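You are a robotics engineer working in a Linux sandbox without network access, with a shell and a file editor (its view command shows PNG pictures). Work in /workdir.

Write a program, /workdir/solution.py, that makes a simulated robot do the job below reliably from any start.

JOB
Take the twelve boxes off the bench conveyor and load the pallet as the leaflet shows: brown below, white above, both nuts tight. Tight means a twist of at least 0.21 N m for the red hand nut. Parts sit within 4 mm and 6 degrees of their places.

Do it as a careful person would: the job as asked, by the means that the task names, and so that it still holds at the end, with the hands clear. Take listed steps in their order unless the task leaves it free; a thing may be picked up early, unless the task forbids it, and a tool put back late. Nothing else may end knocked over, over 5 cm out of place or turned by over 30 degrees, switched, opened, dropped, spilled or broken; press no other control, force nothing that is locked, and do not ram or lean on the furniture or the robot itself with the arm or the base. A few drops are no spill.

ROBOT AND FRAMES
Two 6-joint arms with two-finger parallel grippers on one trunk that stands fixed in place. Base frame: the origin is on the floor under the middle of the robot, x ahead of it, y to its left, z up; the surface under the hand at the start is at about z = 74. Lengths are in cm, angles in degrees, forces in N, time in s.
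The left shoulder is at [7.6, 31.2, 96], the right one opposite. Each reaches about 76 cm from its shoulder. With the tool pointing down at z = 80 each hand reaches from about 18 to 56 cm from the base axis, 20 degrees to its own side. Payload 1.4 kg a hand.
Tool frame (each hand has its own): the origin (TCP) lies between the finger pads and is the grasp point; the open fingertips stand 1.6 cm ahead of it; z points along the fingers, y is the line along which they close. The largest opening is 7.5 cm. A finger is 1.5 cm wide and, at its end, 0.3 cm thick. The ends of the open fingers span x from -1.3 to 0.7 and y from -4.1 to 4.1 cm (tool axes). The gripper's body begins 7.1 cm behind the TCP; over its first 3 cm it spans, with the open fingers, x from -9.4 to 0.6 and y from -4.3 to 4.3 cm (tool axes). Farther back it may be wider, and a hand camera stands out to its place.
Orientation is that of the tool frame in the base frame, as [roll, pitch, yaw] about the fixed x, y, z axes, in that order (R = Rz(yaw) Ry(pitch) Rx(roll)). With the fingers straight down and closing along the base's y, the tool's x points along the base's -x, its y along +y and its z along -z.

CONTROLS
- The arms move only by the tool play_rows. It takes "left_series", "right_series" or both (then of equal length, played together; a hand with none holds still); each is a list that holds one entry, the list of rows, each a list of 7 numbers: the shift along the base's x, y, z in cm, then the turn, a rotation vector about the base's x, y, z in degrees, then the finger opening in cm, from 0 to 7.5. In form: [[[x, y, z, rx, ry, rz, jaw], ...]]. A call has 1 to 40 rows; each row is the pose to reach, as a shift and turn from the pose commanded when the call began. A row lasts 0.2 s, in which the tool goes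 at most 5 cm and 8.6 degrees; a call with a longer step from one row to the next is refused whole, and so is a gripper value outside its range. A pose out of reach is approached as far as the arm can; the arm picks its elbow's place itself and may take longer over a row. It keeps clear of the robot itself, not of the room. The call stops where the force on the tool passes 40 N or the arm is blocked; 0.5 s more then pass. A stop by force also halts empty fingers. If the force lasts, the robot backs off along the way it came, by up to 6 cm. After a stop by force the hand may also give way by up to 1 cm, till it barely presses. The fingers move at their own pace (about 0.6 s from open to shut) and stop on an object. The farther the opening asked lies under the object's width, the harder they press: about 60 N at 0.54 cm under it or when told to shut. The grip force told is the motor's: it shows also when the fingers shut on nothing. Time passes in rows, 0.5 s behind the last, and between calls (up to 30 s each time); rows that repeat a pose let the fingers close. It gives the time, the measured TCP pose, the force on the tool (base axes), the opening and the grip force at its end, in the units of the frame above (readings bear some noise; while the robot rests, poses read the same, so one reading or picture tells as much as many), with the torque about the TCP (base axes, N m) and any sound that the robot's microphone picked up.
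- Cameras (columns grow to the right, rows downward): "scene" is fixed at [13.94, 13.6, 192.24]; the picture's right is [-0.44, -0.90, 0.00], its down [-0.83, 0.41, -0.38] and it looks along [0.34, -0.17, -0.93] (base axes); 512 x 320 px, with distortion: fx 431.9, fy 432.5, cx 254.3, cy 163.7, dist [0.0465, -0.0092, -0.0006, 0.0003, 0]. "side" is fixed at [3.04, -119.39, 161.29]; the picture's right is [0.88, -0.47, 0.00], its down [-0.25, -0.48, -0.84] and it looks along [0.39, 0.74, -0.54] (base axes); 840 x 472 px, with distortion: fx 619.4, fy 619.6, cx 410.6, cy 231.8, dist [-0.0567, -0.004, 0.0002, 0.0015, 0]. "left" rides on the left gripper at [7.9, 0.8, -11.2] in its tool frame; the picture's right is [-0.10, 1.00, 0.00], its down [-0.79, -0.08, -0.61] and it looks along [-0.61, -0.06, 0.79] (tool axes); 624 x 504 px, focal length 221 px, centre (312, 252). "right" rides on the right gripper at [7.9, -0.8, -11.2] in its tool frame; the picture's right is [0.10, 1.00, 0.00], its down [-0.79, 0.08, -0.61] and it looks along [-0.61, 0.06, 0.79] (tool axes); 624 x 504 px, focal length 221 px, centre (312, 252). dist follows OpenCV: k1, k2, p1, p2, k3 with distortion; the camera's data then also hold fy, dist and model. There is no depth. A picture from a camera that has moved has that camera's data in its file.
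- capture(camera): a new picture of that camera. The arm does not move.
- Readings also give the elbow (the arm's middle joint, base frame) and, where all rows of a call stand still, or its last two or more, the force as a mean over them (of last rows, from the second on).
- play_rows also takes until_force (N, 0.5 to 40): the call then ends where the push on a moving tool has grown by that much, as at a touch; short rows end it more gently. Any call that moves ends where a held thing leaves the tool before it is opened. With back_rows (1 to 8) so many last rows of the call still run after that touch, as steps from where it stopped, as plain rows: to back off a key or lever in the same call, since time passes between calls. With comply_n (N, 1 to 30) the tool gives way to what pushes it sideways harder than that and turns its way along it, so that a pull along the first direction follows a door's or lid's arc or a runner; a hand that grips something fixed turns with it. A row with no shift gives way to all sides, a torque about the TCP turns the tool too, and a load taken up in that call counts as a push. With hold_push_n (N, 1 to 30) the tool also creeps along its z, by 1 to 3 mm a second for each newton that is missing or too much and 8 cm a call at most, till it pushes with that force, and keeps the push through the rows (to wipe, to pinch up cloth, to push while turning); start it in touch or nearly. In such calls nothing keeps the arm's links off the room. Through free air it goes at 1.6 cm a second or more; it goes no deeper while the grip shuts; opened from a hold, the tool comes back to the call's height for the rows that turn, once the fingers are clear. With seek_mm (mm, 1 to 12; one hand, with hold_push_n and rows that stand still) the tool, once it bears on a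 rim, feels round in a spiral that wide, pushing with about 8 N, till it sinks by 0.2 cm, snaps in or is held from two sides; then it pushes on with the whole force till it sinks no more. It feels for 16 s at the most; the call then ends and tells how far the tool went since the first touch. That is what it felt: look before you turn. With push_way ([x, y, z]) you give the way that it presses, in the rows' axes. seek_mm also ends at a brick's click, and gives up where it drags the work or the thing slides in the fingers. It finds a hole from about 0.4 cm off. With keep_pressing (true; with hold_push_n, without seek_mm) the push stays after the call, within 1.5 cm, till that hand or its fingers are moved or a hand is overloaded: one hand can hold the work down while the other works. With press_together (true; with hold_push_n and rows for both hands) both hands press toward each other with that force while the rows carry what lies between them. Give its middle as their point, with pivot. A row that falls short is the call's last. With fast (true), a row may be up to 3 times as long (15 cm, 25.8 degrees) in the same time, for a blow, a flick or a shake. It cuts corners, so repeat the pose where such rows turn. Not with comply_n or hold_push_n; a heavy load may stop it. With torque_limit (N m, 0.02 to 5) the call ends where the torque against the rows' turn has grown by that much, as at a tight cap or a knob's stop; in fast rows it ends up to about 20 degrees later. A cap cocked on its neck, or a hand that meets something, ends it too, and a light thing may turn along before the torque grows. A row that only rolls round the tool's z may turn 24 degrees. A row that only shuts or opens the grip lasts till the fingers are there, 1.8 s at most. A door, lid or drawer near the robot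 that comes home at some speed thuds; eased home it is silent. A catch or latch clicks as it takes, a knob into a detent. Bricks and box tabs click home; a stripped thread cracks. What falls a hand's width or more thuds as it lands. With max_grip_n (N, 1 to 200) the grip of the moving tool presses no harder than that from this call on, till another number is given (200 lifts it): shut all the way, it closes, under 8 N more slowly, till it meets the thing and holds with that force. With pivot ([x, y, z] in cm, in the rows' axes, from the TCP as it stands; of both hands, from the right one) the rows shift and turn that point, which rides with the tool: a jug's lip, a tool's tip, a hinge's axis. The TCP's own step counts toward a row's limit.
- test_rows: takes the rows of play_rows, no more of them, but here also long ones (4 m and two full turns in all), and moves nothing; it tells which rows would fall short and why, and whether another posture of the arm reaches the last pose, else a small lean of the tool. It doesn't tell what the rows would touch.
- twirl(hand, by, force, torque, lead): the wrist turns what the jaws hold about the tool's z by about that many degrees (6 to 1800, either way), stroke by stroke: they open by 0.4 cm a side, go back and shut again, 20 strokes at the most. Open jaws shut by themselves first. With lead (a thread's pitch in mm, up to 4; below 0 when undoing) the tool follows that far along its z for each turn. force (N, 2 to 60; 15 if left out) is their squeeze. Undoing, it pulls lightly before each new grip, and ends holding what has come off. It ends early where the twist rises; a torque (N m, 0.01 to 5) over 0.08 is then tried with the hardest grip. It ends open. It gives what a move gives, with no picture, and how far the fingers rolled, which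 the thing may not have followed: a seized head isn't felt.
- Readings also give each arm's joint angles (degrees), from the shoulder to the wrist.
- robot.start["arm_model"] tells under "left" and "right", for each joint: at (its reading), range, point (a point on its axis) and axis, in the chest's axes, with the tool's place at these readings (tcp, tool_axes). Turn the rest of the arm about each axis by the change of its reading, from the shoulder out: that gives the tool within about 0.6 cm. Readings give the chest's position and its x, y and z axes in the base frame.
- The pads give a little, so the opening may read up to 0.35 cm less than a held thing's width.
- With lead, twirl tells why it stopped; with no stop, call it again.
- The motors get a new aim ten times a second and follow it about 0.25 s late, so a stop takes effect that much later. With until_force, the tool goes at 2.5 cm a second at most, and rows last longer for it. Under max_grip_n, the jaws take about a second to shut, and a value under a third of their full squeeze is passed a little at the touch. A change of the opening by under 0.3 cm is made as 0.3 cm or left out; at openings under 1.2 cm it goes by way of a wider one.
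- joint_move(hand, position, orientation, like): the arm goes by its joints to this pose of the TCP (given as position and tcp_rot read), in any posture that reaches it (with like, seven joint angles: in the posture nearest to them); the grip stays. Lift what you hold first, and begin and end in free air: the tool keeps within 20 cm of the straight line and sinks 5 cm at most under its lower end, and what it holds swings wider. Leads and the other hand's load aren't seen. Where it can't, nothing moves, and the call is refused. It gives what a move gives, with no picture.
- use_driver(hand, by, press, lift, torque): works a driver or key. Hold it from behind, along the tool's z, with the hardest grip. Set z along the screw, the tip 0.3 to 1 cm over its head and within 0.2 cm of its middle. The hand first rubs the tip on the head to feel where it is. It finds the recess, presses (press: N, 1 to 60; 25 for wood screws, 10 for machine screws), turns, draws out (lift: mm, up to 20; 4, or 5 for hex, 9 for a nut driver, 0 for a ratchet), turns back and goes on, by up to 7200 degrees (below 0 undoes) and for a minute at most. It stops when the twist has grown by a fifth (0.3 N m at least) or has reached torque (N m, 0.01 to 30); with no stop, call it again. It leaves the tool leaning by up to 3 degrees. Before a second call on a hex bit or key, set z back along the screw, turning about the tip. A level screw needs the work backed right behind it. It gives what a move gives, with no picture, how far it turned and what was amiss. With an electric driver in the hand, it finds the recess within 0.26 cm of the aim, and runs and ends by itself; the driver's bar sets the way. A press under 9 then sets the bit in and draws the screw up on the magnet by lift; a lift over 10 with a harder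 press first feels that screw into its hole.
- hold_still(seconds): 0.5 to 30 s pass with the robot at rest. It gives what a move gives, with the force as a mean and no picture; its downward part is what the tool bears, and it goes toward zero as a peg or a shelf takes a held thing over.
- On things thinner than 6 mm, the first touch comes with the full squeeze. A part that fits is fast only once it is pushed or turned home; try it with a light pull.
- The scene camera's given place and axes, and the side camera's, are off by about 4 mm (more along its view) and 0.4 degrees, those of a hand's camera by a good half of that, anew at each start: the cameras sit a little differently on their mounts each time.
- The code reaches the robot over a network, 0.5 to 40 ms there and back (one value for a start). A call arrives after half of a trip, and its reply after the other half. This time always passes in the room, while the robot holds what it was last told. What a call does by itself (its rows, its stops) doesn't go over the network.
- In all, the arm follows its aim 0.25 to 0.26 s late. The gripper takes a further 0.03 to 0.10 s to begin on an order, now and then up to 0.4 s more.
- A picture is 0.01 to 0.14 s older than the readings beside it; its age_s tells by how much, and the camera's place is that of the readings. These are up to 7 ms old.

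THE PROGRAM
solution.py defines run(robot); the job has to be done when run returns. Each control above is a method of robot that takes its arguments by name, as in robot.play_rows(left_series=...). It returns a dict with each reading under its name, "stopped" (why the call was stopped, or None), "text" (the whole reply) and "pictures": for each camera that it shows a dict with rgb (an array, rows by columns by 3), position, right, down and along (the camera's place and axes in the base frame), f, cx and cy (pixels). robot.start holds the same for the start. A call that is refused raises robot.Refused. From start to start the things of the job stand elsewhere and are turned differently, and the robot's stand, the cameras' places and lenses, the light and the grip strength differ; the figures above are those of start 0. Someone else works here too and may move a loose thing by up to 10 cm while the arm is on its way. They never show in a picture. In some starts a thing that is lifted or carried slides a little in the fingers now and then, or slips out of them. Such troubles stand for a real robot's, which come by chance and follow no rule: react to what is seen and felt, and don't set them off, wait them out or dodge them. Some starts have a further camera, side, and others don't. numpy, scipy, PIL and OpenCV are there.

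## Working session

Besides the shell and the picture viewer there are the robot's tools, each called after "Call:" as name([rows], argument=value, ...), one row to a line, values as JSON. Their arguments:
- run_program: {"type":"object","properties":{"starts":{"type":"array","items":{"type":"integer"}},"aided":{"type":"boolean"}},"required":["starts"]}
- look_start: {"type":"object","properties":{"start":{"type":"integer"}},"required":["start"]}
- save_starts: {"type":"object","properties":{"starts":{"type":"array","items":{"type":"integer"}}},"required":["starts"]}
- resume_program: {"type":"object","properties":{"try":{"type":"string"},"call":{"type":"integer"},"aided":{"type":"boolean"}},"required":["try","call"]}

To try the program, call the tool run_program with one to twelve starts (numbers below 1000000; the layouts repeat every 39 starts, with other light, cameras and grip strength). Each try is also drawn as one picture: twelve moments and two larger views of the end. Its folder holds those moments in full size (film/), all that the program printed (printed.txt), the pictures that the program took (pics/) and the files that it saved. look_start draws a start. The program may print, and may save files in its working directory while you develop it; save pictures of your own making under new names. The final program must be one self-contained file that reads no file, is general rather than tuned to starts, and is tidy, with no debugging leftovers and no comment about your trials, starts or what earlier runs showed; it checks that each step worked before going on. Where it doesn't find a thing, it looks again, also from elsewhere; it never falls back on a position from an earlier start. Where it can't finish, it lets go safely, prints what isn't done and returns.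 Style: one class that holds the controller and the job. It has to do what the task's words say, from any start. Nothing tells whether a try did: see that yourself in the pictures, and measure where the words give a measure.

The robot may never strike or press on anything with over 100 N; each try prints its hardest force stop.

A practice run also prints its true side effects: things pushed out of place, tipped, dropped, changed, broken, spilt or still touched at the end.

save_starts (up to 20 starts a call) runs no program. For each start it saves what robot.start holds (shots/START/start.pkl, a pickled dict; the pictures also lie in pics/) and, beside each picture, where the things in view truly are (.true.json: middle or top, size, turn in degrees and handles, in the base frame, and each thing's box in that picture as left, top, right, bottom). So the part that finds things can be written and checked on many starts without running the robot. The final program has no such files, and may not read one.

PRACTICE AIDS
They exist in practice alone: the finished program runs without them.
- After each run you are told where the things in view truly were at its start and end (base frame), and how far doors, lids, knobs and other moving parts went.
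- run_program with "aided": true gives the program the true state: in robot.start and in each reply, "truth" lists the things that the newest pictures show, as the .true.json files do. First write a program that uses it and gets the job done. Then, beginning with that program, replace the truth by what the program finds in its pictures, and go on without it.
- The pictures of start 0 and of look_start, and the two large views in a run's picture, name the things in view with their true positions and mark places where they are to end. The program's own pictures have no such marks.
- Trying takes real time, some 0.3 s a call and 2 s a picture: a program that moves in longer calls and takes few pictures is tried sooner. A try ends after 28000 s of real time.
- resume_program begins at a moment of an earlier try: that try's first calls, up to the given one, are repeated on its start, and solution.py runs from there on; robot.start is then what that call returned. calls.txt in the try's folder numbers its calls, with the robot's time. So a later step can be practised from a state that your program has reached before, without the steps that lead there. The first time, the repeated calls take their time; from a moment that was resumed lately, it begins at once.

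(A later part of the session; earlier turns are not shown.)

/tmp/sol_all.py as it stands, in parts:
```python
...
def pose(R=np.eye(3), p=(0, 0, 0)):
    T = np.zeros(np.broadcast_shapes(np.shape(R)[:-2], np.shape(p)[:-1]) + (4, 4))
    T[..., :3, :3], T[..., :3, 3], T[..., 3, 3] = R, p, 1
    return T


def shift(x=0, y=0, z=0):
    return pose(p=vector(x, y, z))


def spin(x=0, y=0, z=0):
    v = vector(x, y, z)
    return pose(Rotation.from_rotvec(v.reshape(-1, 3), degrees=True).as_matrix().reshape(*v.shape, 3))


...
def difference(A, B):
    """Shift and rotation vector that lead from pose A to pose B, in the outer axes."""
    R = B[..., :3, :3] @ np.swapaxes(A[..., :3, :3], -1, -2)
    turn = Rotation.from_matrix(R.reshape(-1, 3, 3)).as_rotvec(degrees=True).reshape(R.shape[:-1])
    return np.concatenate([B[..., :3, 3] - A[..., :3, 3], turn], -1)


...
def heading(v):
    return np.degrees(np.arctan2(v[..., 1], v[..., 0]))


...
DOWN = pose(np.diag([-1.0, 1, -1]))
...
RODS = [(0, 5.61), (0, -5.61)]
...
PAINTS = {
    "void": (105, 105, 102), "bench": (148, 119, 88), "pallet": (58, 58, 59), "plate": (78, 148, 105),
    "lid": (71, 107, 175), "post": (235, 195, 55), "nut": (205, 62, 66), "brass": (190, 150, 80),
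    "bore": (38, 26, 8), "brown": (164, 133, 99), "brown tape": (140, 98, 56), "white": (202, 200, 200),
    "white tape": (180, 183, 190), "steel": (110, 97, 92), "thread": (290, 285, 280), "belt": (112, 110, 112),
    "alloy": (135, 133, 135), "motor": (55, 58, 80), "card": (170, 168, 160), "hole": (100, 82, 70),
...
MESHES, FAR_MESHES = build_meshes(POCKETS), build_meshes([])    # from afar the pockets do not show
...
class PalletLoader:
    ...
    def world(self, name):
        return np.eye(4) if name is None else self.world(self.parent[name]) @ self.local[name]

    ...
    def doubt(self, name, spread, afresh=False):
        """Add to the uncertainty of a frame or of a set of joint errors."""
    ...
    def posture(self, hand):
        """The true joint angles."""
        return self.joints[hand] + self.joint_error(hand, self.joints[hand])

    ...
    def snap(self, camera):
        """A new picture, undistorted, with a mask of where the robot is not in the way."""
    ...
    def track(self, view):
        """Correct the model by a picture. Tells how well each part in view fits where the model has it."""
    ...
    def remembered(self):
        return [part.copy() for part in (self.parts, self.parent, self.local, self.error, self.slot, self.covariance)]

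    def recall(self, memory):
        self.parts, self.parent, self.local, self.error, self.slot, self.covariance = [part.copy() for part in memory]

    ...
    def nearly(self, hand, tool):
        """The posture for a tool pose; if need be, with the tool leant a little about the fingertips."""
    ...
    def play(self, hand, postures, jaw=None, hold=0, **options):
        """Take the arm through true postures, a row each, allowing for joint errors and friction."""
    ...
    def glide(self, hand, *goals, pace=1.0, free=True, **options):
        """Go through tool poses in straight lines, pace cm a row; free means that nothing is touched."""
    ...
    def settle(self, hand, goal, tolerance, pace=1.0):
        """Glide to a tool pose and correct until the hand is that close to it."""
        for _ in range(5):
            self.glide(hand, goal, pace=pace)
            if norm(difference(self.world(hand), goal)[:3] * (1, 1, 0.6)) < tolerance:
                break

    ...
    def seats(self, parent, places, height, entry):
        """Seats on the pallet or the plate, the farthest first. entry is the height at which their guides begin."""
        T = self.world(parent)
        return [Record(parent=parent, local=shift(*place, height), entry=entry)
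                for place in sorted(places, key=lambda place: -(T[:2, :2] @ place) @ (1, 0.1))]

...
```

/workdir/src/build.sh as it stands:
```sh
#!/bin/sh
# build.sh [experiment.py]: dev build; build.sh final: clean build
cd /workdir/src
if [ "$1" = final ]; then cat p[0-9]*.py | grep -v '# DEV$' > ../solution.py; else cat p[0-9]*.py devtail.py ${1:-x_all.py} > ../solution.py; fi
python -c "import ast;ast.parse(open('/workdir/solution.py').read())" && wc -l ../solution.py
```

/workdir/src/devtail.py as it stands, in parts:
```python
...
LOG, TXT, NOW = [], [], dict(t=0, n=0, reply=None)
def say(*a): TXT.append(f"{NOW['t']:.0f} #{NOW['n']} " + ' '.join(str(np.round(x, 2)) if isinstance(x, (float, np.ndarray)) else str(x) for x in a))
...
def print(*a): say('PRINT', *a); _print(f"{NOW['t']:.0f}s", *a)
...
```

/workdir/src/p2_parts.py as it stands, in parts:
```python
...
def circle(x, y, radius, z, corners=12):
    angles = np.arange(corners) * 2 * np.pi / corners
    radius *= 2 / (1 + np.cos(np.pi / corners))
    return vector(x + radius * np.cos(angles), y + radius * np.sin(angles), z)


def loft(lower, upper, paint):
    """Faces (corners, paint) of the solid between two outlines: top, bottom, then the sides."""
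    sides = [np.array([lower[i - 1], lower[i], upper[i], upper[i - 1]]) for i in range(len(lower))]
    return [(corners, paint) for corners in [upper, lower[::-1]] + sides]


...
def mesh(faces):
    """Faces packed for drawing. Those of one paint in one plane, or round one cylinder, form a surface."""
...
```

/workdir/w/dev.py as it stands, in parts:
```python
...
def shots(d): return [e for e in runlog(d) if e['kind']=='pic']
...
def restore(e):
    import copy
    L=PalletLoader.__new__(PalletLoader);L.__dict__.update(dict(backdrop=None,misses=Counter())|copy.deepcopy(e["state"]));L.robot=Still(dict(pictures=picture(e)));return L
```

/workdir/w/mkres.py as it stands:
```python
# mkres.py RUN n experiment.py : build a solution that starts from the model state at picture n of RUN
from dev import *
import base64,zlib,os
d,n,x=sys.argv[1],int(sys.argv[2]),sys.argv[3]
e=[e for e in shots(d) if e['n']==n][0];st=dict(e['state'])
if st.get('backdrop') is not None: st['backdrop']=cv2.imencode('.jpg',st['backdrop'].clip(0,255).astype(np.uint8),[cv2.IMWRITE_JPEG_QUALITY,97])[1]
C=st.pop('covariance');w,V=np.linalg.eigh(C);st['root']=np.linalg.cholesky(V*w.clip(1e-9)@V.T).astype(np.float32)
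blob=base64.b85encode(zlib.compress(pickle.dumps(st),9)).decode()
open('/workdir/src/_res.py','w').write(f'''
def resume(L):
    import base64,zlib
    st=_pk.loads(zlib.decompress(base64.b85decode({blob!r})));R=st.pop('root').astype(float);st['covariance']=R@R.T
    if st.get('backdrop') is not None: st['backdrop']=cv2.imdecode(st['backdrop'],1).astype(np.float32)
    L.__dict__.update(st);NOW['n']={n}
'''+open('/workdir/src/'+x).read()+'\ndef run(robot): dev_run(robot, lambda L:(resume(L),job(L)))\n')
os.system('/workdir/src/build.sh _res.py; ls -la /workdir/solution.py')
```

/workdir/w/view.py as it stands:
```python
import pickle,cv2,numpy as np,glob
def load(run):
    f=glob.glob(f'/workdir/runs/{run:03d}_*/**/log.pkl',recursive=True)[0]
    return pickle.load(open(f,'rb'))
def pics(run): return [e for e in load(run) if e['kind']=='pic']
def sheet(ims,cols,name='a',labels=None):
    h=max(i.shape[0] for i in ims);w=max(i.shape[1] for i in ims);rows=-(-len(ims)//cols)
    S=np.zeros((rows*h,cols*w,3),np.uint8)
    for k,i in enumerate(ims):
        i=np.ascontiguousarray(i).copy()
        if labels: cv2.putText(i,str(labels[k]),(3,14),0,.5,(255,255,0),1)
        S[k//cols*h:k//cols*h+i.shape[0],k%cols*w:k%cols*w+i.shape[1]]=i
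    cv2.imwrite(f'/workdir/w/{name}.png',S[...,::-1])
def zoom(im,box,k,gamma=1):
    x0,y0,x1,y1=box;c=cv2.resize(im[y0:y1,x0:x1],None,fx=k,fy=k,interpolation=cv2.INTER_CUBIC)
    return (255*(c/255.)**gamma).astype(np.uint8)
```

Call:
resume_program(try="017_start4", call=428, aided=true)

```text
start 4: the program ran to its end; ended at 987 s after 94 calls; force stops 0; side effects: none; picture: runs/018_start4/film.png
truly, at the start (base frame, cm): transit pallet middle [45.4, -15.4, 81.8], turned -85.0 degrees; brown coupon box middle [23.1, 23.7, 81.7], turned -92.0 degrees; white coupon box middle [29.3, 22.9, 81.7], turned -93.0 degrees; white coupon box middle [35.1, 23.1, 81.7], turned -89.0 degrees; brown coupon box middle [41.9, 23.0, 81.7], turned -97.0 degrees; white coupon box middle [47.9, 23.1, 81.7], turned -89.0 degrees; brown coupon box middle [54.3, 22.8, 81.7], turned -91.0 degrees; white coupon box middle [22.6, 11.7, 81.7], turned -88.0 degrees; brown coupon box middle [28.7, 11.2, 81.7], turned -89.0 degrees; brown coupon box middle [35.0, 10.8, 81.7], turned -93.0 degrees; white coupon box middle [42.2, 10.8, 81.7], turned -97.0 degrees; brown coupon box middle [47.9, 11.2, 81.7], turned -90.0 degrees; white coupon box middle [53.4, 11.2, 81.7], turned -93.0 degrees; layer plate middle [28.0, -50.1, 75.8], turned -87.0 degrees; corner post middle [24.0, -2.7, 80.2], turned -90.0 degrees; corner post middle [24.0, -7.9, 80.2], turned -90.0 degrees
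truly, at the end (base frame, cm): transit pallet middle [45.4, -15.3, 81.8], turned -85.0 degrees; brown coupon box middle [39.4, -9.6, 78.9], turned -85.0 degrees; white coupon box middle [39.3, -9.5, 84.7], turned -85.0 degrees; white coupon box middle [51.5, -20.9, 84.7], turned -85.0 degrees; brown coupon box middle [40.4, -22.0, 78.9], turned -85.0 degrees; white coupon box middle [40.2, -21.8, 84.7], turned -85.0 degrees; brown coupon box middle [51.6, -20.8, 78.9], turned -85.0 degrees; brown coupon box middle [46.0, -21.4, 78.9], turned -85.0 degrees; white coupon box middle [46.0, -21.4, 84.7], turned -85.0 degrees; layer plate middle [45.3, -15.2, 83.4], turned -85.0 degrees; corner post middle [50.8, -1.9, 81.9], turned -85.0 degrees; corner post middle [39.9, -28.7, 81.9], turned -175.0 degrees; corner post middle [37.7, -3.0, 81.9], turned -85.0 degrees; corner post middle [53.1, -27.6, 81.9], turned -175.0 degrees; top plate middle [45.3, -15.2, 89.0], turned 95.0 degrees; red hand nut middle [29.6, -31.9, 74.8], turned -123.0 degrees
wall 350 cpu 7
```

```bash
cd /workdir/w; ./lg 018_start4 100 200
```

```text
764 #431 down [.03 .04 .97 .11 -.07] lag [1.38 .1 1.44 -1.97 -.42 .84] F [.2 .3 .2] T [-.02 .01 .03] 2.74 35.6
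765 #432 down [.07 -.07 .73 .08 -.29] lag [1.47 .23 1.26 -1.82 -.3 .88] F [4.5 2.9 .4] T [.04 .08 -.05] 2.74 36.0
766 #433 down [.07 .08 .7 .11 -.38] lag [1.31 .46 1.74 -2.31 -.21 .79] F [1.1 . 3.5] T [.23 .31 -.07] 2.74 35.4
767 #434 down [.1 -.02 .7 .15 -.48] lag [1.39 .75 1.98 -2.76 -.2 .9] F [2.3 2.1 5.6] T [-.04 .51 -.04] 2.74 34.6
769 #435 down [.04 .08 .66 .18 -.57] lag [1.25 1.04 2.22 -3.16 -.19 .87] F [3.3 2.9 7.6] T [.02 .54 -.03] 2.74 35.5
771 #438 free [.1 -.13 1.18 .72 -.] lag [1.38 -.15 .96 -1.26 -.21 .84] F [-.7 .3 -.1] T [. -.03 .01] 5.04 .0
775 #440 shut [.1 -.13 1.18 .72 -.] lag [1.39 -.05 .87 -1.02 -.31 .95] F [.2 . .] T [-.01 .04 .05] 2.76 15.9
780 #441 turned [.1 -.13 1.18 .72 -.] lag [1.01 .13 .95 -1.35 .51 .82] F [2.4 1.1 1.8] T [-.06 -.01 -.01] 2.76 16.2
780 #441 at [.1 -.03 -.02 -.54 -.94 .05]
786 #444 free 0 .40 [.09 -.12 1.1 .74 .29] lag [1.59 -.54 1.43 -1.64 -.25 .53] F [.7 .7 .] T [-.02 .01 -.04] 4.96 .0
791 #448 shut [.09 -.12 1.1 .74 .29] lag [1.56 -.09 1.21 -1.25 -.28 .95] F [-2.5 -1.3 -.2] T [. .04 -.04] 2.9 16.5
796 #449 turned [.09 -.12 1.1 .74 .29] lag [1.18 .07 .97 -1.09 .67 .82] F [6.8 3.2 2.2] T [-.15 .25 -.01] 2.88 16.3
796 #449 at [.17 -.12 -.16 -.63 -1.04 -.14]
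803 #452 free 1 .48 [.08 -.14 1.07 1.1 .77] lag [1.46 -.15 1.08 -1.43 -.26 .46] F [5.1 2.2 .9] T [.02 .12 -.05] 4.98 .1
806 #454 shut [.08 -.14 1.07 1.1 .77] lag [1.52 .05 1.33 -1.42 -.28 .98] F [2.4 1.6 -.2] T [.02 .05 .02] 2.96 16.0
812 #455 turned [.08 -.14 1.07 1.1 .77] lag [1.22 .28 1.19 -1.44 .69 1.02] F [2.7 .4 2.2] T [-.12 .09 .02] 2.96 16.6
812 #455 at [.18 -.15 .05 -.64 -1.14 .08]
818 #458 free 2 .43 [.1 -.12 1. 1.16 .68] lag [1.44 -.3 1.19 -1.56 -.11 .54] F [-.4 -.7 -.1] T [. -.04 .05] 4.96 .0
821 #460 shut [.1 -.12 1. 1.16 .68] lag [1.36 -.07 1.29 -1.5 -.24 .74] F [. .5 .8] T [-.08 .07 -.03] 2.88 16.5
828 #461 turned [.1 -.12 1. 1.16 .68] lag [1.02 .31 .8 -.97 .86 .63] F [1.6 .4 .2] T [-.1 .11 .02] 2.78 16.2
828 #461 at [.17 -.11 -.1 -.78 -1.3 -.15]
835 #464 free 3 .46 [.09 -.14 .96 .9 1.21] lag [1.46 -.25 1.34 -1.61 -.22 .54] F [2.9 1. .9] T [-.01 .07 -.03] 4.98 .1
838 #466 shut [.09 -.14 .96 .9 1.21] lag [1.57 -.22 1.79 -2.13 -.37 .65] F [-3.4 -1.9 .4] T [-.02 -.09 -.07] 2.84 16.4
843 #467 turned [.09 -.14 .96 .9 1.21] lag [1.16 .54 .84 -1.06 .57 .96] F [-1.9 -1.3 1.2] T [.01 .04 .04] 2.84 16.0
843 #467 at [.14 -.12 .09 -.45 -1.39 .03]
850 #470 free 4 .45 [.1 -.13 .9 1.18 .95] lag [1.48 -.25 1.23 -1.42 -.4 .75] F [4.4 2.1 .5] T [.02 .05 -.03] 5.02 .0
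853 #472 shut [.1 -.13 .9 1.17 .95] lag [1.32 -.01 1.22 -1.28 -.32 .68] F [2.5 1.4 -.1] T [-.06 .17 .06] 2.94 16.1
858 #473 turned [.1 -.13 .9 1.17 .95] lag [1.01 .47 .93 -1.21 .73 .73] F [1. .1 1.6] T [-.09 .15 .03] 2.94 16.3
858 #473 at [.12 -.06 .01 -.66 -1.25 -.01]
865 #476 free 5 .43 [.08 -.13 .82 1.02 1.14] lag [1.65 -.52 1.34 -1.69 -.48 .66] F [1.5 .2 -.3] T [.01 .02 -.01] 5.04 .0
868 #478 shut [.09 -.13 .82 1.02 1.14] lag [1.53 -.07 1.19 -1.5 -.38 .75] F [-3.7 -2.8 .1] T [-.03 -.06 -.11] 2.92 16.8
874 #479 turned [.09 -.13 .82 1.02 1.14] lag [1.19 .52 .58 -.69 .55 1.01] F [2.5 1.2 1.8] T [-.04 .02 .] 2.92 16.2
874 #479 at [.16 -.13 -.11 -.44 -1.39 .12]
880 #482 free 6 .45 [.1 -.13 .77 .99 .73] lag [1.56 -.47 1.37 -1.65 -.33 .55] F [2. -.2 -.5] T [-.04 .01 .] 5.02 .1
884 #484 shut [.1 -.12 .77 .99 .73] lag [1.25 .07 1.39 -1.49 -.23 .76] F [6.3 2.7 2.1] T [-.13 .3 -.04] 2.76 16.0
890 #485 turned [.1 -.12 .77 .99 .73] lag [1.02 .45 .87 -1.08 .75 .77] F [2.1 . 1.5] T [-.1 .26 .01] 2.76 15.7
890 #485 at [.13 -.06 -.03 -.68 -1.31 .05]
896 #488 free 7 .45 [.11 -.13 .72 1.42 .46] lag [1.63 -.63 1.55 -1.78 -.47 .84] F [1.5 .3 .2] T [-.08 .01 -.04] 4.96 .1
899 #490 shut [.11 -.13 .72 1.42 .46] lag [1.31 -.18 1.15 -1.14 -.37 .69] F [. .6 -.1] T [. . .05] 2.9 16.8
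904 #491 turned [.11 -.13 .72 1.42 .46] lag [1.14 -.02 1.02 -1.03 .77 1.13] F [-.7 -.3 -.1] T [-.03 .13 .04] 2.88 16.1
904 #491 at [.17 -.14 -.24 -.79 -1.03 .32]
911 #494 free 8 .47 [.1 -.13 .68 .91 .88] lag [1.51 -.44 1.63 -1.93 -.35 .76] F [4.9 2.3 1.] T [.01 .1 -.05] 4.98 .0
914 #496 shut [.1 -.13 .68 .91 .88] lag [1.6 .02 1.18 -1.2 -.39 .88] F [3.3 1.8 .1] T [-.01 -.13 -.02] 2.96 16.7
920 #497 turned [.1 -.13 .68 .91 .88] lag [1.07 .32 .87 -1.04 .78 .87] F [1.7 .7 1.] T [-.11 .09 .03] 2.96 16.3
920 #497 at [.15 -.09 -.1 -.8 -1.26 .14]
926 #500 free 9 .46 [.11 -.12 .59 .86 .5] lag [1.48 -.4 1.32 -1.61 -.43 .56] F [2. 1.2 -.7] T [-.01 . .04] 4.96 .1
930 #502 shut [.11 -.12 .6 .86 .5] lag [1.53 -.16 1.5 -1.8 -.45 .64] F [-3.6 -1.9 .6] T [-.04 -.1 .02] 2.88 17.0
936 #503 turned [.11 -.12 .6 .86 .5] lag [1.18 .13 1.47 -1.56 .53 1.29] F [.5 -.8 .8] T [.06 -.07 .] 2.82 16.1
936 #503 at [.19 -.09 .02 -.59 -1.03 .41]
942 #506 free 10 .47 [.1 -.13 .55 .81 .56] lag [1.71 -.32 1.25 -1.69 -.34 .78] F [1.1 1.3 .4] T [. .01 .04] 5.02 .0
945 #508 shut [.1 -.13 .55 .81 .56] lag [1.47 -.11 1.5 -1.66 -.2 .51] F [-2.7 -1.3 .1] T [. -.02 .01] 2.84 15.8
951 #509 turned [.1 -.13 .55 .81 .56] lag [1.24 .52 .89 -1.02 .6 .85] F [-1.9 .1 -.6] T [-.08 -.04 .02] 2.78 15.7
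951 #509 at [.21 -.19 -.02 -.53 -1.35 -.12]
957 #512 free 11 .50 [.12 -.12 .49 .86 .07] lag [1.32 -.46 1.52 -1.88 -.31 .4] F [-2.6 -2.9 -1.5] T [.06 -.04 -.04] 4.98 .1
960 #514 shut [.12 -.12 .49 .86 .07] lag [1.2 -.2 1.65 -1.8 -.28 .66] F [2.8 -.1 .1] T [-.08 .09 .06] 2.92 15.8
967 #515 turned [.12 -.12 .49 .86 .07] lag [1.09 .6 .89 -.35 1.17 2.72] F [-.8 -.6 1.7] T [-.05 .14 .27] 2.78 16.7
967 #515 at [.32 -.29 -.07 -1. -2.11 1.87]
973 #518 free 12 .54 [.12 -.13 .45 .62 .7] lag [1.56 -.33 1.38 -1.82 -.31 .65] F [-1.9 -.8 -.9] T [-.01 -.04 .01] 4.98 .0
977 #520 shut [.12 -.13 .45 .62 .7] lag [1.55 .02 1.17 -1.19 -.46 .69] F [-1.4 -.3 -.2] T [.02 -.18 -.06] 2.96 16.5
980 #521 ROBOT ['stopped in row 15 (right hand): the held thing left the tool; the commanded pose is now the measured one']
980 #521 the right arm was stopped: stopped in row 15 (right hand): the held thing left the tool; the commanded pose is now the measured one
980 #521 turned [.12 -.13 .45 .62 .7] lag [. . . . . .] F [5.3 2.1 -.3] T [-.02 -.04 -.04] .64 .0
980 #521 at [2.2 .53 -.17 -2.59 -5.6 71.8]
987 #524 free 13 .55 [.12 -.13 .46 .62 .35] lag [-.98 .38 -1.05 .03 1.25 -1.22] F [1.8 .6 .] T [-.02 .04 -.07] 4.98 .1
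```

```bash
cd /workdir/w; python - <<'E'
from dev import *
for d in ['016_start4','016_start10','016_start59']:
    e=shots(d)[-1];L=restore(e)
    print(d,{n.replace(' box ',''):round(float(L.world(n)[2,3]-74),2) for n in L.parts})
    print([ (t['name'],t['centre'],t.get('size')) for t in e['truth'] if 'box' not in t['name']])
e=shots('018_start4')[-1];print(e['truth'])
E
```

```text
016_start4 {'bench': 0.33, 'rack': 0.19, 'conveyor': 0.21, 'leaflet': 0.38, 'post 1': 2.34, 'post 2': 2.25, 'post 3': 2.34, 'post 4': 2.22, 'pallet': 0.24, 'plate': 7.81, 'lid': 13.81, 'nut 1': 0.14, 'nut 2': 0.16, 'brown1': 2.32, 'brown2': 2.3, 'brown3': 2.27, 'brown4': 2.28, 'brown5': 2.26, 'brown6': 2.29, 'white1': 8.03, 'white2': 8.09, 'white3': 8.1, 'white4': 8.02, 'white5': 8.04, 'white6': 8.02}
[('transit pallet', [45.4, -15.3, 81.8], [28.4, 16.4, 15.6]), ('layer plate', [45.3, -15.2, 83.4], [23.4, 16.0, 3.6]), ('corner post', [50.9, -1.9, 81.9], [1.6, 1.6, 11.3]), ('corner post', [39.9, -28.7, 81.9], [1.6, 1.6, 11.3])]
016_start10 {'bench': 0.58, 'rack': 0.36, 'conveyor': 0.13, 'leaflet': 0.75, 'post 1': 2.46, 'post 2': 2.64, 'post 3': 2.46, 'post 4': 2.59, 'pallet': 0.51, 'plate': 8.07, 'lid': 14.06, 'nut 1': -0.32, 'nut 2': 0.48, 'brown1': 2.65, 'brown2': 2.46, 'brown3': 2.51, 'brown4': 2.65, 'brown5': 2.55, 'brown6': 2.46, 'white1': 8.3, 'white2': 8.34, 'white3': 8.37, 'white4': 8.29, 'white5': 8.3, 'white6': 8.34}
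[('transit pallet', [54.0, -14.9, 81.8], [28.4, 16.4, 15.6]), ('layer plate', [53.9, -15.0, 83.4], [23.4, 16.0, 3.6]), ('corner post', [59.2, -1.4, 81.9], [1.6, 1.6, 11.3]), ('corner post', [61.9, -27.1, 81.9], [1.6, 1.6, 11.3])]
016_start59 {'bench': 0.06, 'rack': 0.05, 'conveyor': -0.17, 'leaflet': 0.1, 'post 1': 2.05, 'post 3': 2.06, 'post 4': 2.04, 'pallet': 0.03, 'plate': 7.61, 'lid': 0.08, 'nut 1': 0.03, 'nut 2': 0.07, 'brown1': 2.08, 'brown2': 2.13, 'brown3': 2.12, 'brown4': 2.02, 'brown5': 1.97, 'brown6': 2.08, 'white1': 7.87, 'white2': 7.82, 'white3': 7.83, 'white4': 7.9, 'white5': 7.89, 'white6': 7.84, 'post 2': 0.74}
[('transit pallet', [44.7, -8.3, 81.8], [28.4, 16.4, 15.6]), ('layer plate', [44.8, -8.3, 83.4], [23.4, 16.0, 3.6]), ('corner post', [51.9, 4.2, 81.9], [1.6, 1.6, 11.3]), ('corner post', [30.7, -24.5, 74.8], [1.6, 1.6, 11.3])]
[{'name': 'transit pallet', 'centre': [45.4, -15.3, 81.8], 'size': [28.4, 16.4, 15.6], 'yaw': -85.0, 'tilt': 0, 'foot_top_z': [74.0, 89.5]}, {'name': 'brown coupon box', 'centre': [39.4, -9.6, 78.9], 'size': [10.0, 3.6, 5.4], 'yaw': -85.0, 'tilt': 0, 'foot_top_z': [76.2, 81.6]}, {'name': 'white coupon box', 'centre': [39.3, -9.5, 84.7], 'size': [10.0, 3.6, 5.4], 'yaw': -85.0, 'tilt': 0, 'foot_top_z': [82.0, 87.4]}, {'name': 'white coupon box', 'centre': [51.5, -20.9, 84.7], 'size': [10.0, 3.6, 5.4], 'yaw': -85.0, 'tilt': 0, 'foot_top_z': [82.0, 87.4]}, {'name': 'brown coupon box', 'centre': [40.4, -22.0, 78.9], 'size': [10.0, 3.6, 5.4], 'yaw': -85.0, 'tilt': 0, 'foot_top_z': [76.2, 81.6]}, {'name': 'white coupon box', 'centre': [40.2, -21.8, 84.7], 'size': [10.0, 3.6, 5.4], 'yaw': -85.0, 'tilt': 0, 'foot_top_z': [82.0, 87.4]}, {'name': 'brown coupon box', 'centre': [51.6, -20.8, 78.9], 'size': [10.0, 3.6, 5.4], 'yaw': -85.0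, 'tilt': 0, 'foot_top_z': [76.2, 81.6]}, {'name': 'brown coupon box', 'centre': [46.0, -21.4, 78.9], 'size': [10.0, 3.6, 5.4], 'yaw': -85.0, 'tilt': 0, 'foot_top_z': [76.2, 81.6]}, {'name': 'white coupon box', 'centre': [46.0, -21.4, 84.7], 'size': [10.0, 3.6, 5.4], 'yaw': -85.0, 'tilt': 0, 'foot_top_z': [82.0, 87.4]}, {'name': 'layer plate', 'centre': [45.3, -15.2, 83.4], 'size': [23.4, 16.0, 3.6], 'yaw': -85.0, 'tilt': 0, 'foot_top_z': [81.6, 85.2]}, {'name': 'corner post', 'centre': [50.8, -1.9, 81.9], 'size': [1.6, 1.6, 11.3], 'yaw': -85.0, 'tilt': 0, 'foot_top_z': [76.2, 87.5]}, {'name': 'corner post', 'centre': [39.9, -28.7, 81.9], 'size': [1.6, 1.6, 11.3], 'yaw': -175.0, 'tilt': 0, 'foot_top_z': [76.2, 87.5]}, {'name': 'corner post', 'centre': [37.7, -3.0, 81.9], 'size': [1.6, 1.6, 11.3], 'yaw': -85.0, 'tilt': 0, 'foot_top_z': [76.2, 87.5]}, {'name': 'corner post', 'centre': [53.1, -27.6, 81.9], 'size': [1.6, 1.6, 11.3], 'yaw': -175.0, 'tilt': 0, 'foot_top_z': [76.2, 87.5]}, {'name': 'top plate', 'centre': [45.3, -15.2, 89.0], 'size': [28.4, 16.4, 2.9], 'yaw': 95.0, 'tilt': 0, 'foot_top_z': [87.5, 90.4]}, {'name': 'red hand nut', 'centre': [29.6, -31.9, 74.8], 'size': [3.0, 3.0, 1.7], 'yaw': -123.0, 'tilt': 0, 'foot_top_z': [74.0, 75.7]}]
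```

```bash
cd /workdir/w; grep -n ' 95[0-9]\.\| 96[0-9]\.' ../runs/018_start4/calls.txt; cat > ../src/x3.py <<'E'
def job(L):
    seat = L.seats("pallet", RODS, 13.83, 1.72)[1]
    hand, name = 'right', 'nut 2'
    S = L.world(seat.parent) @ seat.local
    def rep(tag):
        r = NOW['reply']
        say(tag, 'lag', difference(L.reading[hand], L.command[hand])[5], 'T', np.array(r[hand + '_torque']), L.opening[hand], r[hand + '_gripper_force'])
    yaw0 = heading(L.world(hand)[:3, 0])
    tool = lambda a, dz=0: pose(p=S[:3, 3]) @ shift(z=.2 + 0.3 + 1.62 + dz) @ spin(z=yaw0 + 180 - a) @ DOWN
    for k in range(2):
        L.settle(hand, tool(0), .15)
        L.play(hand, L.posture(hand), jaw=0, hold=7, max_grip_n=200); rep('shut')
        for a in range(8, 177, 8):
            L.play(hand, [L.nearly(hand, tool(a - 4)), L.nearly(hand, tool(a))], hold=1)
            d = difference(tool(a), L.world(hand)); rep(f'{a} {np.round(d, 1)}')
            if norm(d[:2]) > .9 or d[5] > 9: break
        L.glide(hand, L.world(hand), free=False, hold=1)
        L.glide(hand, L.world(hand), jaw=5, free=False, hold=3)
        L.play(hand, [L.nearly(hand, tool(b)) for b in np.linspace(a, 0, 23)], hold=1); L.snap(hand)
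E
python mkres.py 018_start4 512 x3.py
```

```text
507:507 950.6 s play_rows
508:508 952.0 s play_rows
509:509 957.2 s play_rows
510:510 957.2 s capture
511:511 958.4 s play_rows
512:512 960.5 s play_rows
513:513 966.9 s play_rows
514:514 968.2 s play_rows
1751 ../solution.py
-rw-r--r-- 1 agent agent 306590 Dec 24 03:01 /workdir/solution.py
```

Call:
resume_program(try="018_start4", call=510)

```text
start 4: the program ran to its end; ended at 1013 s after 43 calls; force stops 0; side effects: none; picture: runs/019_start4/film.png
truly, at the start (base frame, cm): transit pallet middle [45.4, -15.4, 81.8], turned -85.0 degrees; brown coupon box middle [23.1, 23.7, 81.7], turned -92.0 degrees; white coupon box middle [29.3, 22.9, 81.7], turned -93.0 degrees; white coupon box middle [35.1, 23.1, 81.7], turned -89.0 degrees; brown coupon box middle [41.9, 23.0, 81.7], turned -97.0 degrees; white coupon box middle [47.9, 23.1, 81.7], turned -89.0 degrees; brown coupon box middle [54.3, 22.8, 81.7], turned -91.0 degrees; white coupon box middle [22.6, 11.7, 81.7], turned -88.0 degrees; brown coupon box middle [28.7, 11.2, 81.7], turned -89.0 degrees; brown coupon box middle [35.0, 10.8, 81.7], turned -93.0 degrees; white coupon box middle [42.2, 10.8, 81.7], turned -97.0 degrees; brown coupon box middle [47.9, 11.2, 81.7], turned -90.0 degrees; white coupon box middle [53.4, 11.2, 81.7], turned -93.0 degrees; layer plate middle [28.0, -50.1, 75.8], turned -87.0 degrees; corner post middle [24.0, -2.7, 80.2], turned -90.0 degrees; corner post middle [24.0, -7.9, 80.2], turned -90.0 degrees
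truly, at the end (base frame, cm): transit pallet middle [45.4, -15.3, 81.8], turned -85.0 degrees; brown coupon box middle [39.4, -9.6, 78.9], turned -85.0 degrees; white coupon box middle [39.3, -9.5, 84.7], turned -85.0 degrees; white coupon box middle [51.5, -20.9, 84.7], turned -85.0 degrees; brown coupon box middle [40.4, -22.0, 78.9], turned -85.0 degrees; white coupon box middle [40.2, -21.8, 84.7], turned -85.0 degrees; brown coupon box middle [51.6, -20.8, 78.9], turned -85.0 degrees; brown coupon box middle [46.0, -21.4, 78.9], turned -85.0 degrees; white coupon box middle [46.0, -21.4, 84.7], turned -85.0 degrees; layer plate middle [45.3, -15.2, 83.4], turned -85.0 degrees; corner post middle [50.9, -1.9, 81.9], turned -85.0 degrees; corner post middle [39.9, -28.7, 81.9], turned -175.0 degrees; corner post middle [37.7, -3.0, 81.8], turned -85.0 degrees; corner post middle [53.1, -27.6, 81.9], turned -175.0 degrees; top plate middle [45.3, -15.3, 89.0], turned 95.0 degrees; red hand nut middle [29.6, -31.9, 74.8], turned -123.0 degrees
wall 113 cpu 1
```

```bash
cd /workdir/w; ./lg 019_start4 100 200
```

```text
962 #516 shut lag .5 T [.07 -.24 .08] 2.88 55.6
963 #517 8 [.1 . . .1 .1 -.1] lag .35 T [.16 -.49 .08] 2.88 55.1
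964 #518 16 [. . . . -. .6] lag -.38 T [.08 .28 .11] 2.88 54.9
965 #519 24 [.1 . . .1 -.1 .5] lag -.3 T [. .24 .04] 2.88 55.2
966 #520 32 [.1 -. -. .1 -.3 .3] lag -.12 T [. .16 .04] 2.88 54.6
967 #521 40 [.1 -.1 -. .1 -.1 .1] lag .08 T [.16 -.09 .07] 2.88 55.1
969 #522 48 [.1 -. -. . -.2 .2] lag -.03 T [.08 -.06 .03] 2.88 55.3
970 #523 56 [.1 -. -. .1 -.4 .1] lag .06 T [.09 .01 .09] 2.88 55.0
971 #524 64 [.1 . -. -. -.3 .2] lag -.04 T [.39 -.05 .09] 2.88 55.2
972 #525 72 [.2 -. . .1 -.7 -.1] lag .25 T [.09 .25 .04] 2.88 54.9
973 #526 80 [.1 . -. .1 -.5 .3] lag -.15 T [.09 -.2 .08] 2.88 54.3
974 #527 88 [.1 -.1 -. .1 -.6 .4] lag -.25 T [-.29 .01 .1] 2.88 55.1
975 #528 96 [.2 -.1 -. -.1 -.7 .4] lag -.26 T [.19 .06 .06] 2.88 54.8
976 #529 104 [.2 -.1 -. -. -.9 .7] lag -.56 T [-.18 .21 .12] 2.88 55.3
978 #530 112 [.2 -.1 -. -.1 -1. 1.] lag -.86 T [-.13 .14 .19] 2.88 55.2
979 #531 120 [.2 -.1 -. -.1 -1.4 1.3] lag -1.15 T [-.41 .09 .27] 2.88 55.1
980 #532 128 [.2 -.1 -. -.3 -1.3 1.8] lag -1.65 T [-.15 .27 .24] 2.88 54.4
981 #533 136 [.2 -.1 -. -.5 -1.4 2.3] lag -2.15 T [-.04 .03 .25] 2.88 54.8
982 #534 144 [.2 -.1 -. -.5 -1.4 3.] lag -2.84 T [-.27 .16 .47] 2.88 55.0
983 #535 152 [.2 -.1 -. -.7 -1.3 4.] lag -3.83 T [-.03 -.05 .59] 2.88 55.1
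984 #536 160 [.2 -.1 -. -1.1 -1.8 4.7] lag -4.51 T [-.42 .3 .72] 2.9 55.3
986 #537 168 [.1 -.1 -. -1.3 -2. 5.6] lag -5.39 T [-.39 .37 .82] 2.92 55.3
987 #538 176 [. .1 -. -1.4 -1.9 5.4] lag -5.15 T [-.23 -.15 .65] 2.92 55.0
998 #544 shut lag .58 T [.06 -.13 -.03] 2.84 54.7
999 #545 8 [.1 . -.1 -. -. 1.5] lag -1.28 T [.08 -.1 .23] 2.76 55.0
1000 #546 16 [.1 .1 -.1 -.1 -.1 4.] lag -3.81 T [-.02 -.34 .64] 2.7 54.6
1001 #547 24 [.1 .2 -.1 -.4 .4 6.4] lag -6.21 T [.2 -.1 .98] 2.72 55.2
1002 #548 32 [.1 .3 -.1 -.3 .4 7.6] lag -7.42 T [.11 .01 1.05] 2.74 55.3
1003 #549 40 [.2 .5 -.1 -.2 -.4 6.6] lag -6.45 T [-.1 .52 .85] 2.8 54.4
1004 #550 48 [.5 .7 -.1 1.1 -1.3 1.8] lag -1.55 T [-.03 .22 .24] 2.64 54.8
1006 #551 56 [.6 .7 -.1 1.1 -1.5 3.] lag -2.76 T [.11 .39 .38] 2.54 54.7
```

```bash
cd /workdir/w; ./lg 016_start26 1000 170 | head -42; python - <<'E'
from dev import *
last=None
for e in shots('016_start26'):
    p=[(t['name'][:8],t['centre'][:2],t['tilt']) for t in e['truth'] if 'post' in t['name'] or 'pallet' in t['name']]
    if p!=last and e['t']<110: print(e['n'],p)
    last=p
E
```

```text
9 #5 search scene camera rack .72 [-.01 -.01 1. 39.61 -.58 73.94]
52 #19 DONE survey the bench
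52 #19 MOVE right nut 1 [47.35 -6.75] -> None [36.18 -15.25] cost 11.28 grip [.11 -.41 2.09] [-.14 .51 -.85] pitch .0 open 5.32
60 #21 look {'nut 1': [40, .7]} bad ['conveyor']
62 #22 at grip [.08 -.05 -.11 -.17 -.02 -.24]
64 #23 closed 2.78 27.3
65 #25 look {'nut 1': [37, .51]} bad ['conveyor']
65 #25 REFIT nut 1 .54 [.03 . .09 . -1.36 .86]
65 #25 lifted 2.75 in hand [.15 .04 -.2 -.74 -.35 -1.44] trim [.02 -.36 .07 -.04 .12 -.07]
65 #25 place 8.22 [. . . . . -30.] 4.95
73 #27 look {'nut 1': [37, .59]} bad []
73 #27 hover [-.04 -.09 1.52 .26 -.17 .31] slid [-.01 .01 . .12 .35 .01]
75 #28 down [.09 .07 .25 1.13 .4 -.28]
78 #32 look {'nut 1': [39, .71]} bad []
78 #32 sits True [.16 .1 . -.1 .11 -.]
78 #32 MOVE right nut 2 [49.01 -21.7] -> None [35.05 -23.66] cost 10.37 grip [.16 -.28 2.1] [-.2 .35 -.91] pitch .0 open 5.32
85 #34 look {'nut 2': [42, .71]} bad []
87 #35 at grip [-.12 .02 .19 -.02 -.23 -.1]
88 #36 closed 2.79 26.9
89 #38 look {'nut 2': [44, .45]} bad []
89 #38 REFIT nut 2 .48 [-.12 -.01 .11 -1.32 3.95 2.84]
89 #38 lifted 2.81 in hand [.02 -.13 -.14 4.89 -1.36 -.96] trim [-.05 .11 -.26 .1 .01 .]
89 #38 place 2.64 [. . . . . 15.] 5.01
95 #40 look {'nut 2': [43, .57]} bad []
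95 #40 REFIT nut 2 .56 [. -.01 .03 -.24 -.13 .1]
95 #40 hover [.13 -.11 1.39 -.94 -.65 -.26] slid [-.02 .01 -.02 -.18 -.97 -.11]
99 #41 down [.13 .22 .08 1.36 .33 -.55]
102 #45 look {'nut 2': [42, .7]} bad []
102 #45 sits True [.19 .18 -.04 -.37 -.76 .7]
102 #45 HAUL right [-10.5 . . . . .] cost 1.54 [12.94 -6.84 4.35] [. .14 -.99] [-. -.99 -.14] 4.8
108 #47 look {'pallet': [748, .66]} bad []
110 #48 at grip [-.09 .07 -.07 -.11 .36 -.19]
111 #49 closed 2.34 29.2
112 #50 haul .1 [.87 .14 .21 .33 -1.7 -.1] trim [.01 -.23 .77 .82 .12 -.11] 2.34
113 #51 haul .2 [.5 -. .1 .68 -1.45 -1.97] trim [.1 -.2 .77 2.11 .15 -1.71] 2.36
114 #52 haul .3 [.63 -.08 .21 .69 -1.84 -1.27] trim [.27 .03 .51 3.87 .19 -2.51] 2.36
114 #53 haul .4 [.27 -.23 .19 .09 -.5 -.34] trim [.45 .1 .55 3.97 .21 -2.51] 2.38
115 #54 haul .5 [.36 -.2 .19 .14 -.73 -.74] trim [.62 .13 .64 4.19 .29 -2.71] 2.38
116 #55 haul .6 [.53 -.11 .23 .06 -.75 -.74] trim [.75 .02 1.44 4.2 .41 -2.95] 2.38
117 #56 haul .7 [.01 -.04 .19 -.46 -.41 .06] trim [.68 .2 1.3 4.26 .79 -2.96] 2.38
117 #57 haul .8 [.28 -.06 .2 .07 -.59 -.03] trim [.75 .28 1.33 4.41 .84 -2.9] 2.39
118 #58 haul .9 [.26 -.05 .23 -.29 -.64 -.23] trim [.74 .32 1.43 4.45 1.18 -2.97] 2.39
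5 [('transit ', [61.5, -5.9], 0), ('corner p', [39.0, 7.3], 0), ('corner p', [39.0, 2.1], 0)]
```

```bash
cd /workdir/w; ./lg 016_start10 1000 170 | head -40 | grep -v 'haul \.'
```

```text
9 #5 search scene camera rack .73 [-.02 .01 1. 33.24 -10.67 74.11]
50 #19 DONE survey the bench
50 #19 MOVE right nut 1 [39.17 -3.09] -> None [33.92 -29.77] cost 9.95 grip [.06 -.1 2.01] [-.07 .12 -.99] pitch .0 open 5.32
59 #21 look {'nut 1': [51, .5]} bad []
61 #22 at grip [-.11 -.08 .02 -.12 -.07 -.07]
62 #23 closed 2.84 37.4
64 #25 look {'nut 1': [47, .21]} bad ['nut 1']
64 #25 PRINT Trouble: nut 1 is not where it was
83 #34 MOVE left nut 1 [38.23 -8.49] -> None [34.35 34.66] cost 9.92 grip [.19 -.11 2.07] [-.24 .14 -.96] pitch .0 open 5.32
93 #36 look {'nut 1': [46, .66]} bad []
95 #37 at grip [.05 -.01 .01 -.09 .14 -.38]
96 #38 closed 2.92 37.0
98 #40 look {'nut 1': [47, .41]} bad ['w5']
98 #40 REFIT nut 1 .38 [.07 .01 -.1 .68 -.92 .82]
98 #40 lifted 2.96 in hand [-.17 -.06 .18 .32 -2.54 -.7] trim [-.07 .05 -.15 .05 .03 -.21]
98 #40 place 3.57 [. . . . . 75.] 5.16
106 #42 look {'nut 1': [48, .4]} bad []
106 #42 REFIT nut 1 .37 [.17 .36 -.69 7.38 -3.61 .32]
106 #42 hover [.29 .25 .64 5.29 -2.45 .15] slid [-.62 .03 .61 .79 -5.96 .17]
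112 #43 down [-.1 -.07 -.02 -.6 .51 .27]
115 #47 look {'nut 1': [39, .63]} bad []
115 #47 sits True [-.03 -.13 .08 .02 -.04 .]
115 #47 HAUL right [-5. . . . . .] cost 1.44 [12.94 -6.72 4.37] [. .07 -1.] [-. -1. -.07] 4.8
126 #51 look {'pallet': [731, .72]} bad []
128 #52 at grip [.15 .01 .04 -.03 -.18 .08]
129 #53 closed 2.32 38.2
136 #63 haul 1.0 [-.12 -.06 -.03 -.01 .27 .09] trim [.58 -.53 .54 2.06 -.18 -3.06] 2.36
137 #64 haul 1.0 [-.1 -.08 -.06 -.09 .16 .19] trim [.6 -.53 .47 2.06 -.16 -2.94] 2.36
138 #65 haul 1.0 [-.13 -.07 -.05 -.11 .26 .19] trim [.62 -.53 .42 2.01 -.14 -2.82] 2.36
148 #71 hauled [-4.47 -.47 -. -. -. -3.05]
148 #71 DONE bring the pallet within reach
```

```bash
cd /workdir/w; ./lg 016_start26 1000 150 | sed -n '43,52p'; ./lg 016_start26 1000 150 | grep -n 'MOVE\|PRINT\|round\|search' | tail -32|head -22; python - <<'E'
from dev import *
last=None
for e in shots('016_start26'):
    p=[(t['name'][:8],t['centre'],t['tilt']) for t in e['truth'] if 'post' in t['name'] or 'pallet' in t['name']]
    if p!=last and len(p)>1: print(e['n'],e['t'],e['cam'],p)
    if len(p)>1: last=p
print([(t['centre'],t['yaw'],t['tilt']) for t in e['truth'] if 'brown' in t['name']])
E
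```

```text
119 #59 haul 1.0 [.23 . .18 -.18 -.56 -.13] trim [.73 .36 1.52 4.51 1.39 -3.] 2.4
120 #60 haul 1.0 [.14 -.07 .19 -.1 -.45 .08] trim [.75 .5 1.49 4.58 1.49 -2.93] 2.39
120 #61 haul 1.0 [.13 -.06 .17 -.19 -.46 .08] trim [.75 .62 1.45 4.66 1.67 -2.89] 2.39
130 #67 hauled [-9.06 -.87 -. . . -4.85]
130 #67 HAUL left [-2. . . . . 4.] cost 1.38 [-12.94 -6.72 4.37] [. .07 -1.] [. 1. .07] 4.8
137 #69 look {'pallet': [755, .69]} bad []
139 #70 at grip [. -.01 .01 -. .04 .07]
141 #71 closed 2.32 35.5
142 #72 haul .1 [.22 -.05 -.06 -.11 -.14 -.14] trim [-.09 -.25 .76 -.39 .01 -.07] 2.32
142 #73 haul .2 [.38 -.01 -.02 -.42 -.63 -.34] trim [-.2 -.23 .7 .31 .01 -.43] 2.32
1:9 #5 search scene camera rack .72 [-.01 -.01 1. 39.61 -.58 73.94]
3:52 #19 MOVE right nut 1 [47.35 -6.75] -> None [36.18 -15.25] cost 11.28 grip [.11 -.41 2.09] [-.14 .51 -.85] pitch .0 open 5.32
16:78 #32 MOVE right nut 2 [49.01 -21.7] -> None [35.05 -23.66] cost 10.37 grip [.16 -.28 2.1] [-.2 .35 -.91] pitch .0 open 5.32
65:160 #89 MOVE left b2 [44.76 21.] -> pallet [-6.17 5.61] cost 11.01 grip [-2.73 . 4.43] [.41 . -.91] pitch .0 open 5.8
78:185 #107 MOVE right b1 [50.62 20.2] -> pallet [6.17 5.61] cost 12.91 grip [4.16 . 4.15] [-.83 . -.56] pitch .0 open 4.9
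92:221 #125 MOVE left b4 [38.71 32.96] -> pallet [-6.17 .] cost 5.82 grip [-1.53 . 4.43] [.41 . -.91] pitch .0 open 4.9
105:250 #141 MOVE left b3 [57.2 33.08] -> pallet [6.17 .] cost 17.41 grip [.69 . 5.11] [.64 . -.77] pitch .0 open 5.8
118:277 #157 MOVE left b6 [64.34 20.8] -> pallet [-6.17 -5.61] cost 16.17 grip [-.33 . 5.23] [.41 . -.91] pitch 14.0 open 5.8
131:298 #172 MOVE left w3 [63.65 32.97] -> None [44.11 46.92] cost 7.47 grip [. . 4.5] [. . -1.] pitch 14.0 open 6.7
143:324 #187 MOVE left b5 [70.23 32.9] -> pallet [6.17 -5.61] cost 32.35 grip [-.33 . 5.23] [.41 . -.91] pitch 26.0 open 7.48
152:346 #196 PRINT Trouble: the left arm was stopped: stopped in row 9 (left hand): the held thing left the tool; the commanded pose is now the measured o
153:356 #204 round b5 4 [.53 .52 .5] 0 [-.31 .01 .95 68.41 19.43 92.66]
154:356 #204 round b5 8 [.69 .68 .68] .47 [1. -.05 . 55.15 -23.43 79.06]
155:356 #204 round b5 8 [.77 .76 .76] .44 [-.92 .16 -.37 64.06 23.19 86.03]
156:356 #204 search scene camera b5 .44 [-.92 .16 -.37 64.06 23.19 86.03]
158:366 #206 round b5 9 [.52 .51 .49] .51 [-.98 .21 .03 65.47 24.07 81.28]
159:366 #206 round b5 8 [.48 .47 .47] .6 [-.98 .18 .04 65.29 24.22 81.47]
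161:366 #206 PRINT Trouble: no arm can bring b5 to its place
162:378 #210 PRINT Trouble: no arm can bring b5 to its place
163:380 #212 PRINT Trouble: no arm can bring b5 to its place
164:383 #214 PRINT Trouble: no arm can bring b5 to its place
165:386 #216 PRINT Trouble: no arm can bring b5 to its place
5 8.8 scene [('transit ', [61.5, -5.9, 81.8], 0), ('corner p', [39.0, 7.3, 80.2], 0), ('corner p', [39.0, 2.1, 80.2], 0)]
67 130.2 scene [('transit ', [52.5, -6.7, 81.8], 0), ('corner p', [39.0, 7.3, 80.2], 0), ('corner p', [39.0, 2.1, 80.2], 0)]
89 159.6 scene [('transit ', [51.0, -6.1, 81.8], 0), ('corner p', [38.3, 7.3, 80.2], 8), ('corner p', [38.3, 2.1, 80.2], 8)]
[([50.9, 0.2, 78.9], -88.0, 0), ([51.2, -12.3, 78.9], 92.0, 0), ([61.7, 24.9, 81.8], -97.0, 89), ([56.4, 0.1, 78.9], -88.0, 0), ([56.9, -12.0, 78.9], -88.0, 0), ([45.2, -0.1, 78.9], -88.0, 0)]
```

```bash
cd /workdir/w; cat > t23.py <<'E'
# nut mesh calibration
from dev import *
S.say=lambda *a:0
cases=[('016_start26',21,'nut 1'),('016_start26',32,'nut 1'),('016_start26',34,'nut 2'),('016_start26',45,'nut 2'),('016_start10',21,'nut 1'),('016_start10',36,'nut 1'),('016_start10',47,'nut 1'),('017_start4',410,'nut 2'),('018_start4',524,'nut 2'),
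('016_start26',25,'nut 1'),('016_start26',38,'nut 2'),('016_start10',25,'nut 1'),('016_start10',40,'nut 1'),('016_start10',42,'nut 1'),('017_start4',415,'nut 2'),('017_start4',417,'nut 2'),('017_start4',422,'nut 2')]
sh={d:{e['n']:e for e in shots(d)} for d in {c[0] for c in cases}}
data=[]
for d,n,name in cases:
    e=sh[d][n];L=restore(e);v=L.snap(e['cam']);L.parts.remove(name);L.track(v);L.parts=[p for p in L.parts if p in('bench','lid')]+[name]
    if n==524: L.local[name]=shift(*RODS[1],13.9)@spin(z=0) if norm(L.local[name][:2,3]-RODS[1])<2 else shift(*RODS[0],13.9)
    elif L.parent[name] is None: L.local[name][2,3]=L.world('rack')[2,3]
    L.covariance=np.eye(len(L.covariance))*1e-8;L.doubt(name,(.3,.3,.3,1.5,1.5,1));data.append((L,v,name,L.remembered()))
def trial(r0,r1,h,rb,ri,z0=0,knurl=(330,110,110)):
    S.PAINTS['knurl']=knurl
    f=loft(circle(0,0,r0,z0,16),circle(0,0,r1,h,16),'nut')
    f+=[(circle(0,0,rb,h+.01),'brass')]+([(circle(0,0,ri,h+.02),'bore')] if ri else [])
    m=mesh(f);m.surface=[0,1]+[2]*16+[3,4][:len(f)-18];m.paints=['nut','nut','knurl','brass','bore'][:len(f)-15];m.facing=np.array([(0,0,1),(0,0,-1),(0,0,0),(0,0,1),(0,0,1)][:len(f)-15])
    S.MESHES['nut']=m;out=[]
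    for L,v,name,mem in data:
        L.recall(mem);T=L.world(name);r=L.track(v);out.append((r.get(name,.3),L.world(name)[2,3]-T[2,3],v.fit[name][2]))
    out=np.array(out);print((r0,r1,h,rb,ri,z0,knurl),'fit',out[:9,0].mean().round(2),out[9:,0].mean().round(2),out[:,0].min().round(2),'col',out[:,2].min().round(2),'dz',out[:9,1].round(1),out[9:,1].round(1))
for a in eval(sys.argv[1]): trial(*a)
E
python t23.py "[(1.5,1.5,1.6,.66,.42,0,(205,62,66)),(1.5,1.5,1.6,.66,.42),(1.5,1.5,1.6,.66,.42,0,(270,85,85)),(1.55,1.5,1.6,.66,.42),(1.55,1.5,1.7,.66,.42),(1.55,1.5,1.6,.66,0),(1.55,1.5,1.6,.7,.46),(1.55,1.5,1.6,.66,.48),(1.55,1.55,1.6,.68,.46)]"
```

```text
(1.5, 1.5, 1.6, 0.66, 0.42, 0, (205, 62, 66)) fit 0.64 0.38 0.17 col 0.46 dz [0.4 0.4 0.3 0.2 0.2 0.4 0.3 0.  0.4] [ 0.5  0.3 -0.   0.2 -0.   0.   0.3 -0. ]
(1.5, 1.5, 1.6, 0.66, 0.42, 0, (330, 110, 110)) fit 0.62 0.37 0.17 col 0.45 dz [0.4 0.4 0.3 0.2 0.2 0.4 0.3 0.  0.4] [ 0.5  0.3 -0.   0.2 -0.   0.  -0.  -0. ]
(1.5, 1.5, 1.6, 0.66, 0.42, 0, (270, 85, 85)) fit 0.64 0.38 0.17 col 0.46 dz [0.4 0.4 0.3 0.2 0.2 0.4 0.3 0.  0.4] [ 0.5  0.3 -0.   0.2 -0.   0.   0.3 -0. ]
(1.55, 1.5, 1.6, 0.66, 0.42, 0, (330, 110, 110)) fit 0.62 0.38 0.17 col 0.45 dz [ 0.4  0.4  0.2  0.1  0.2  0.3  0.2 -0.   0.2] [ 0.5  0.3 -0.   0.1 -0.   0.   0.2  0.2]
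(1.55, 1.5, 1.7, 0.66, 0.42, 0, (330, 110, 110)) fit 0.62 0.37 0.18 col 0.43 dz [ 0.3  0.3  0.2  0.   0.1  0.2  0.1 -0.1  0.1] [ 0.4  0.2 -0.   0.  -0.   0.  -0.  -0. ]
(1.55, 1.5, 1.6, 0.66, 0, 0, (330, 110, 110)) fit 0.47 0.37 0.25 col 0.4 dz [0.4 0.3 0.2 0.1 0.2 0.2 0.1 0.  0.2] [ 0.4  0.2 -0.   0.1 -0.   0.   0.   0. ]
(1.55, 1.5, 1.6, 0.7, 0.46, 0, (330, 110, 110)) fit 0.59 0.34 0.17 col 0.43 dz [ 0.2  0.2  0.1  0.   0.1  0.2  0.1 -0.   0.2] [ 0.3  0.1 -0.   0.1 -0.   0.   0.  -0. ]
(1.55, 1.5, 1.6, 0.66, 0.48, 0, (330, 110, 110)) fit 0.61 0.39 0.17 col 0.47 dz [ 0.2  0.2  0.1  0.   0.1  0.2  0.1 -0.   0.2] [ 0.3  0.2 -0.   0.1 -0.   0.   0.2  0.1]
(1.55, 1.55, 1.6, 0.68, 0.46, 0, (330, 110, 110)) fit 0.61 0.39 0.17 col 0.46 dz [-0.  -0.1 -0.1 -0.2 -0.1 -0.  -0.2 -0.3  0.1] [ 0.1 -0.1 -0.  -0.2 -0.   0.   0.1  0. ]
```

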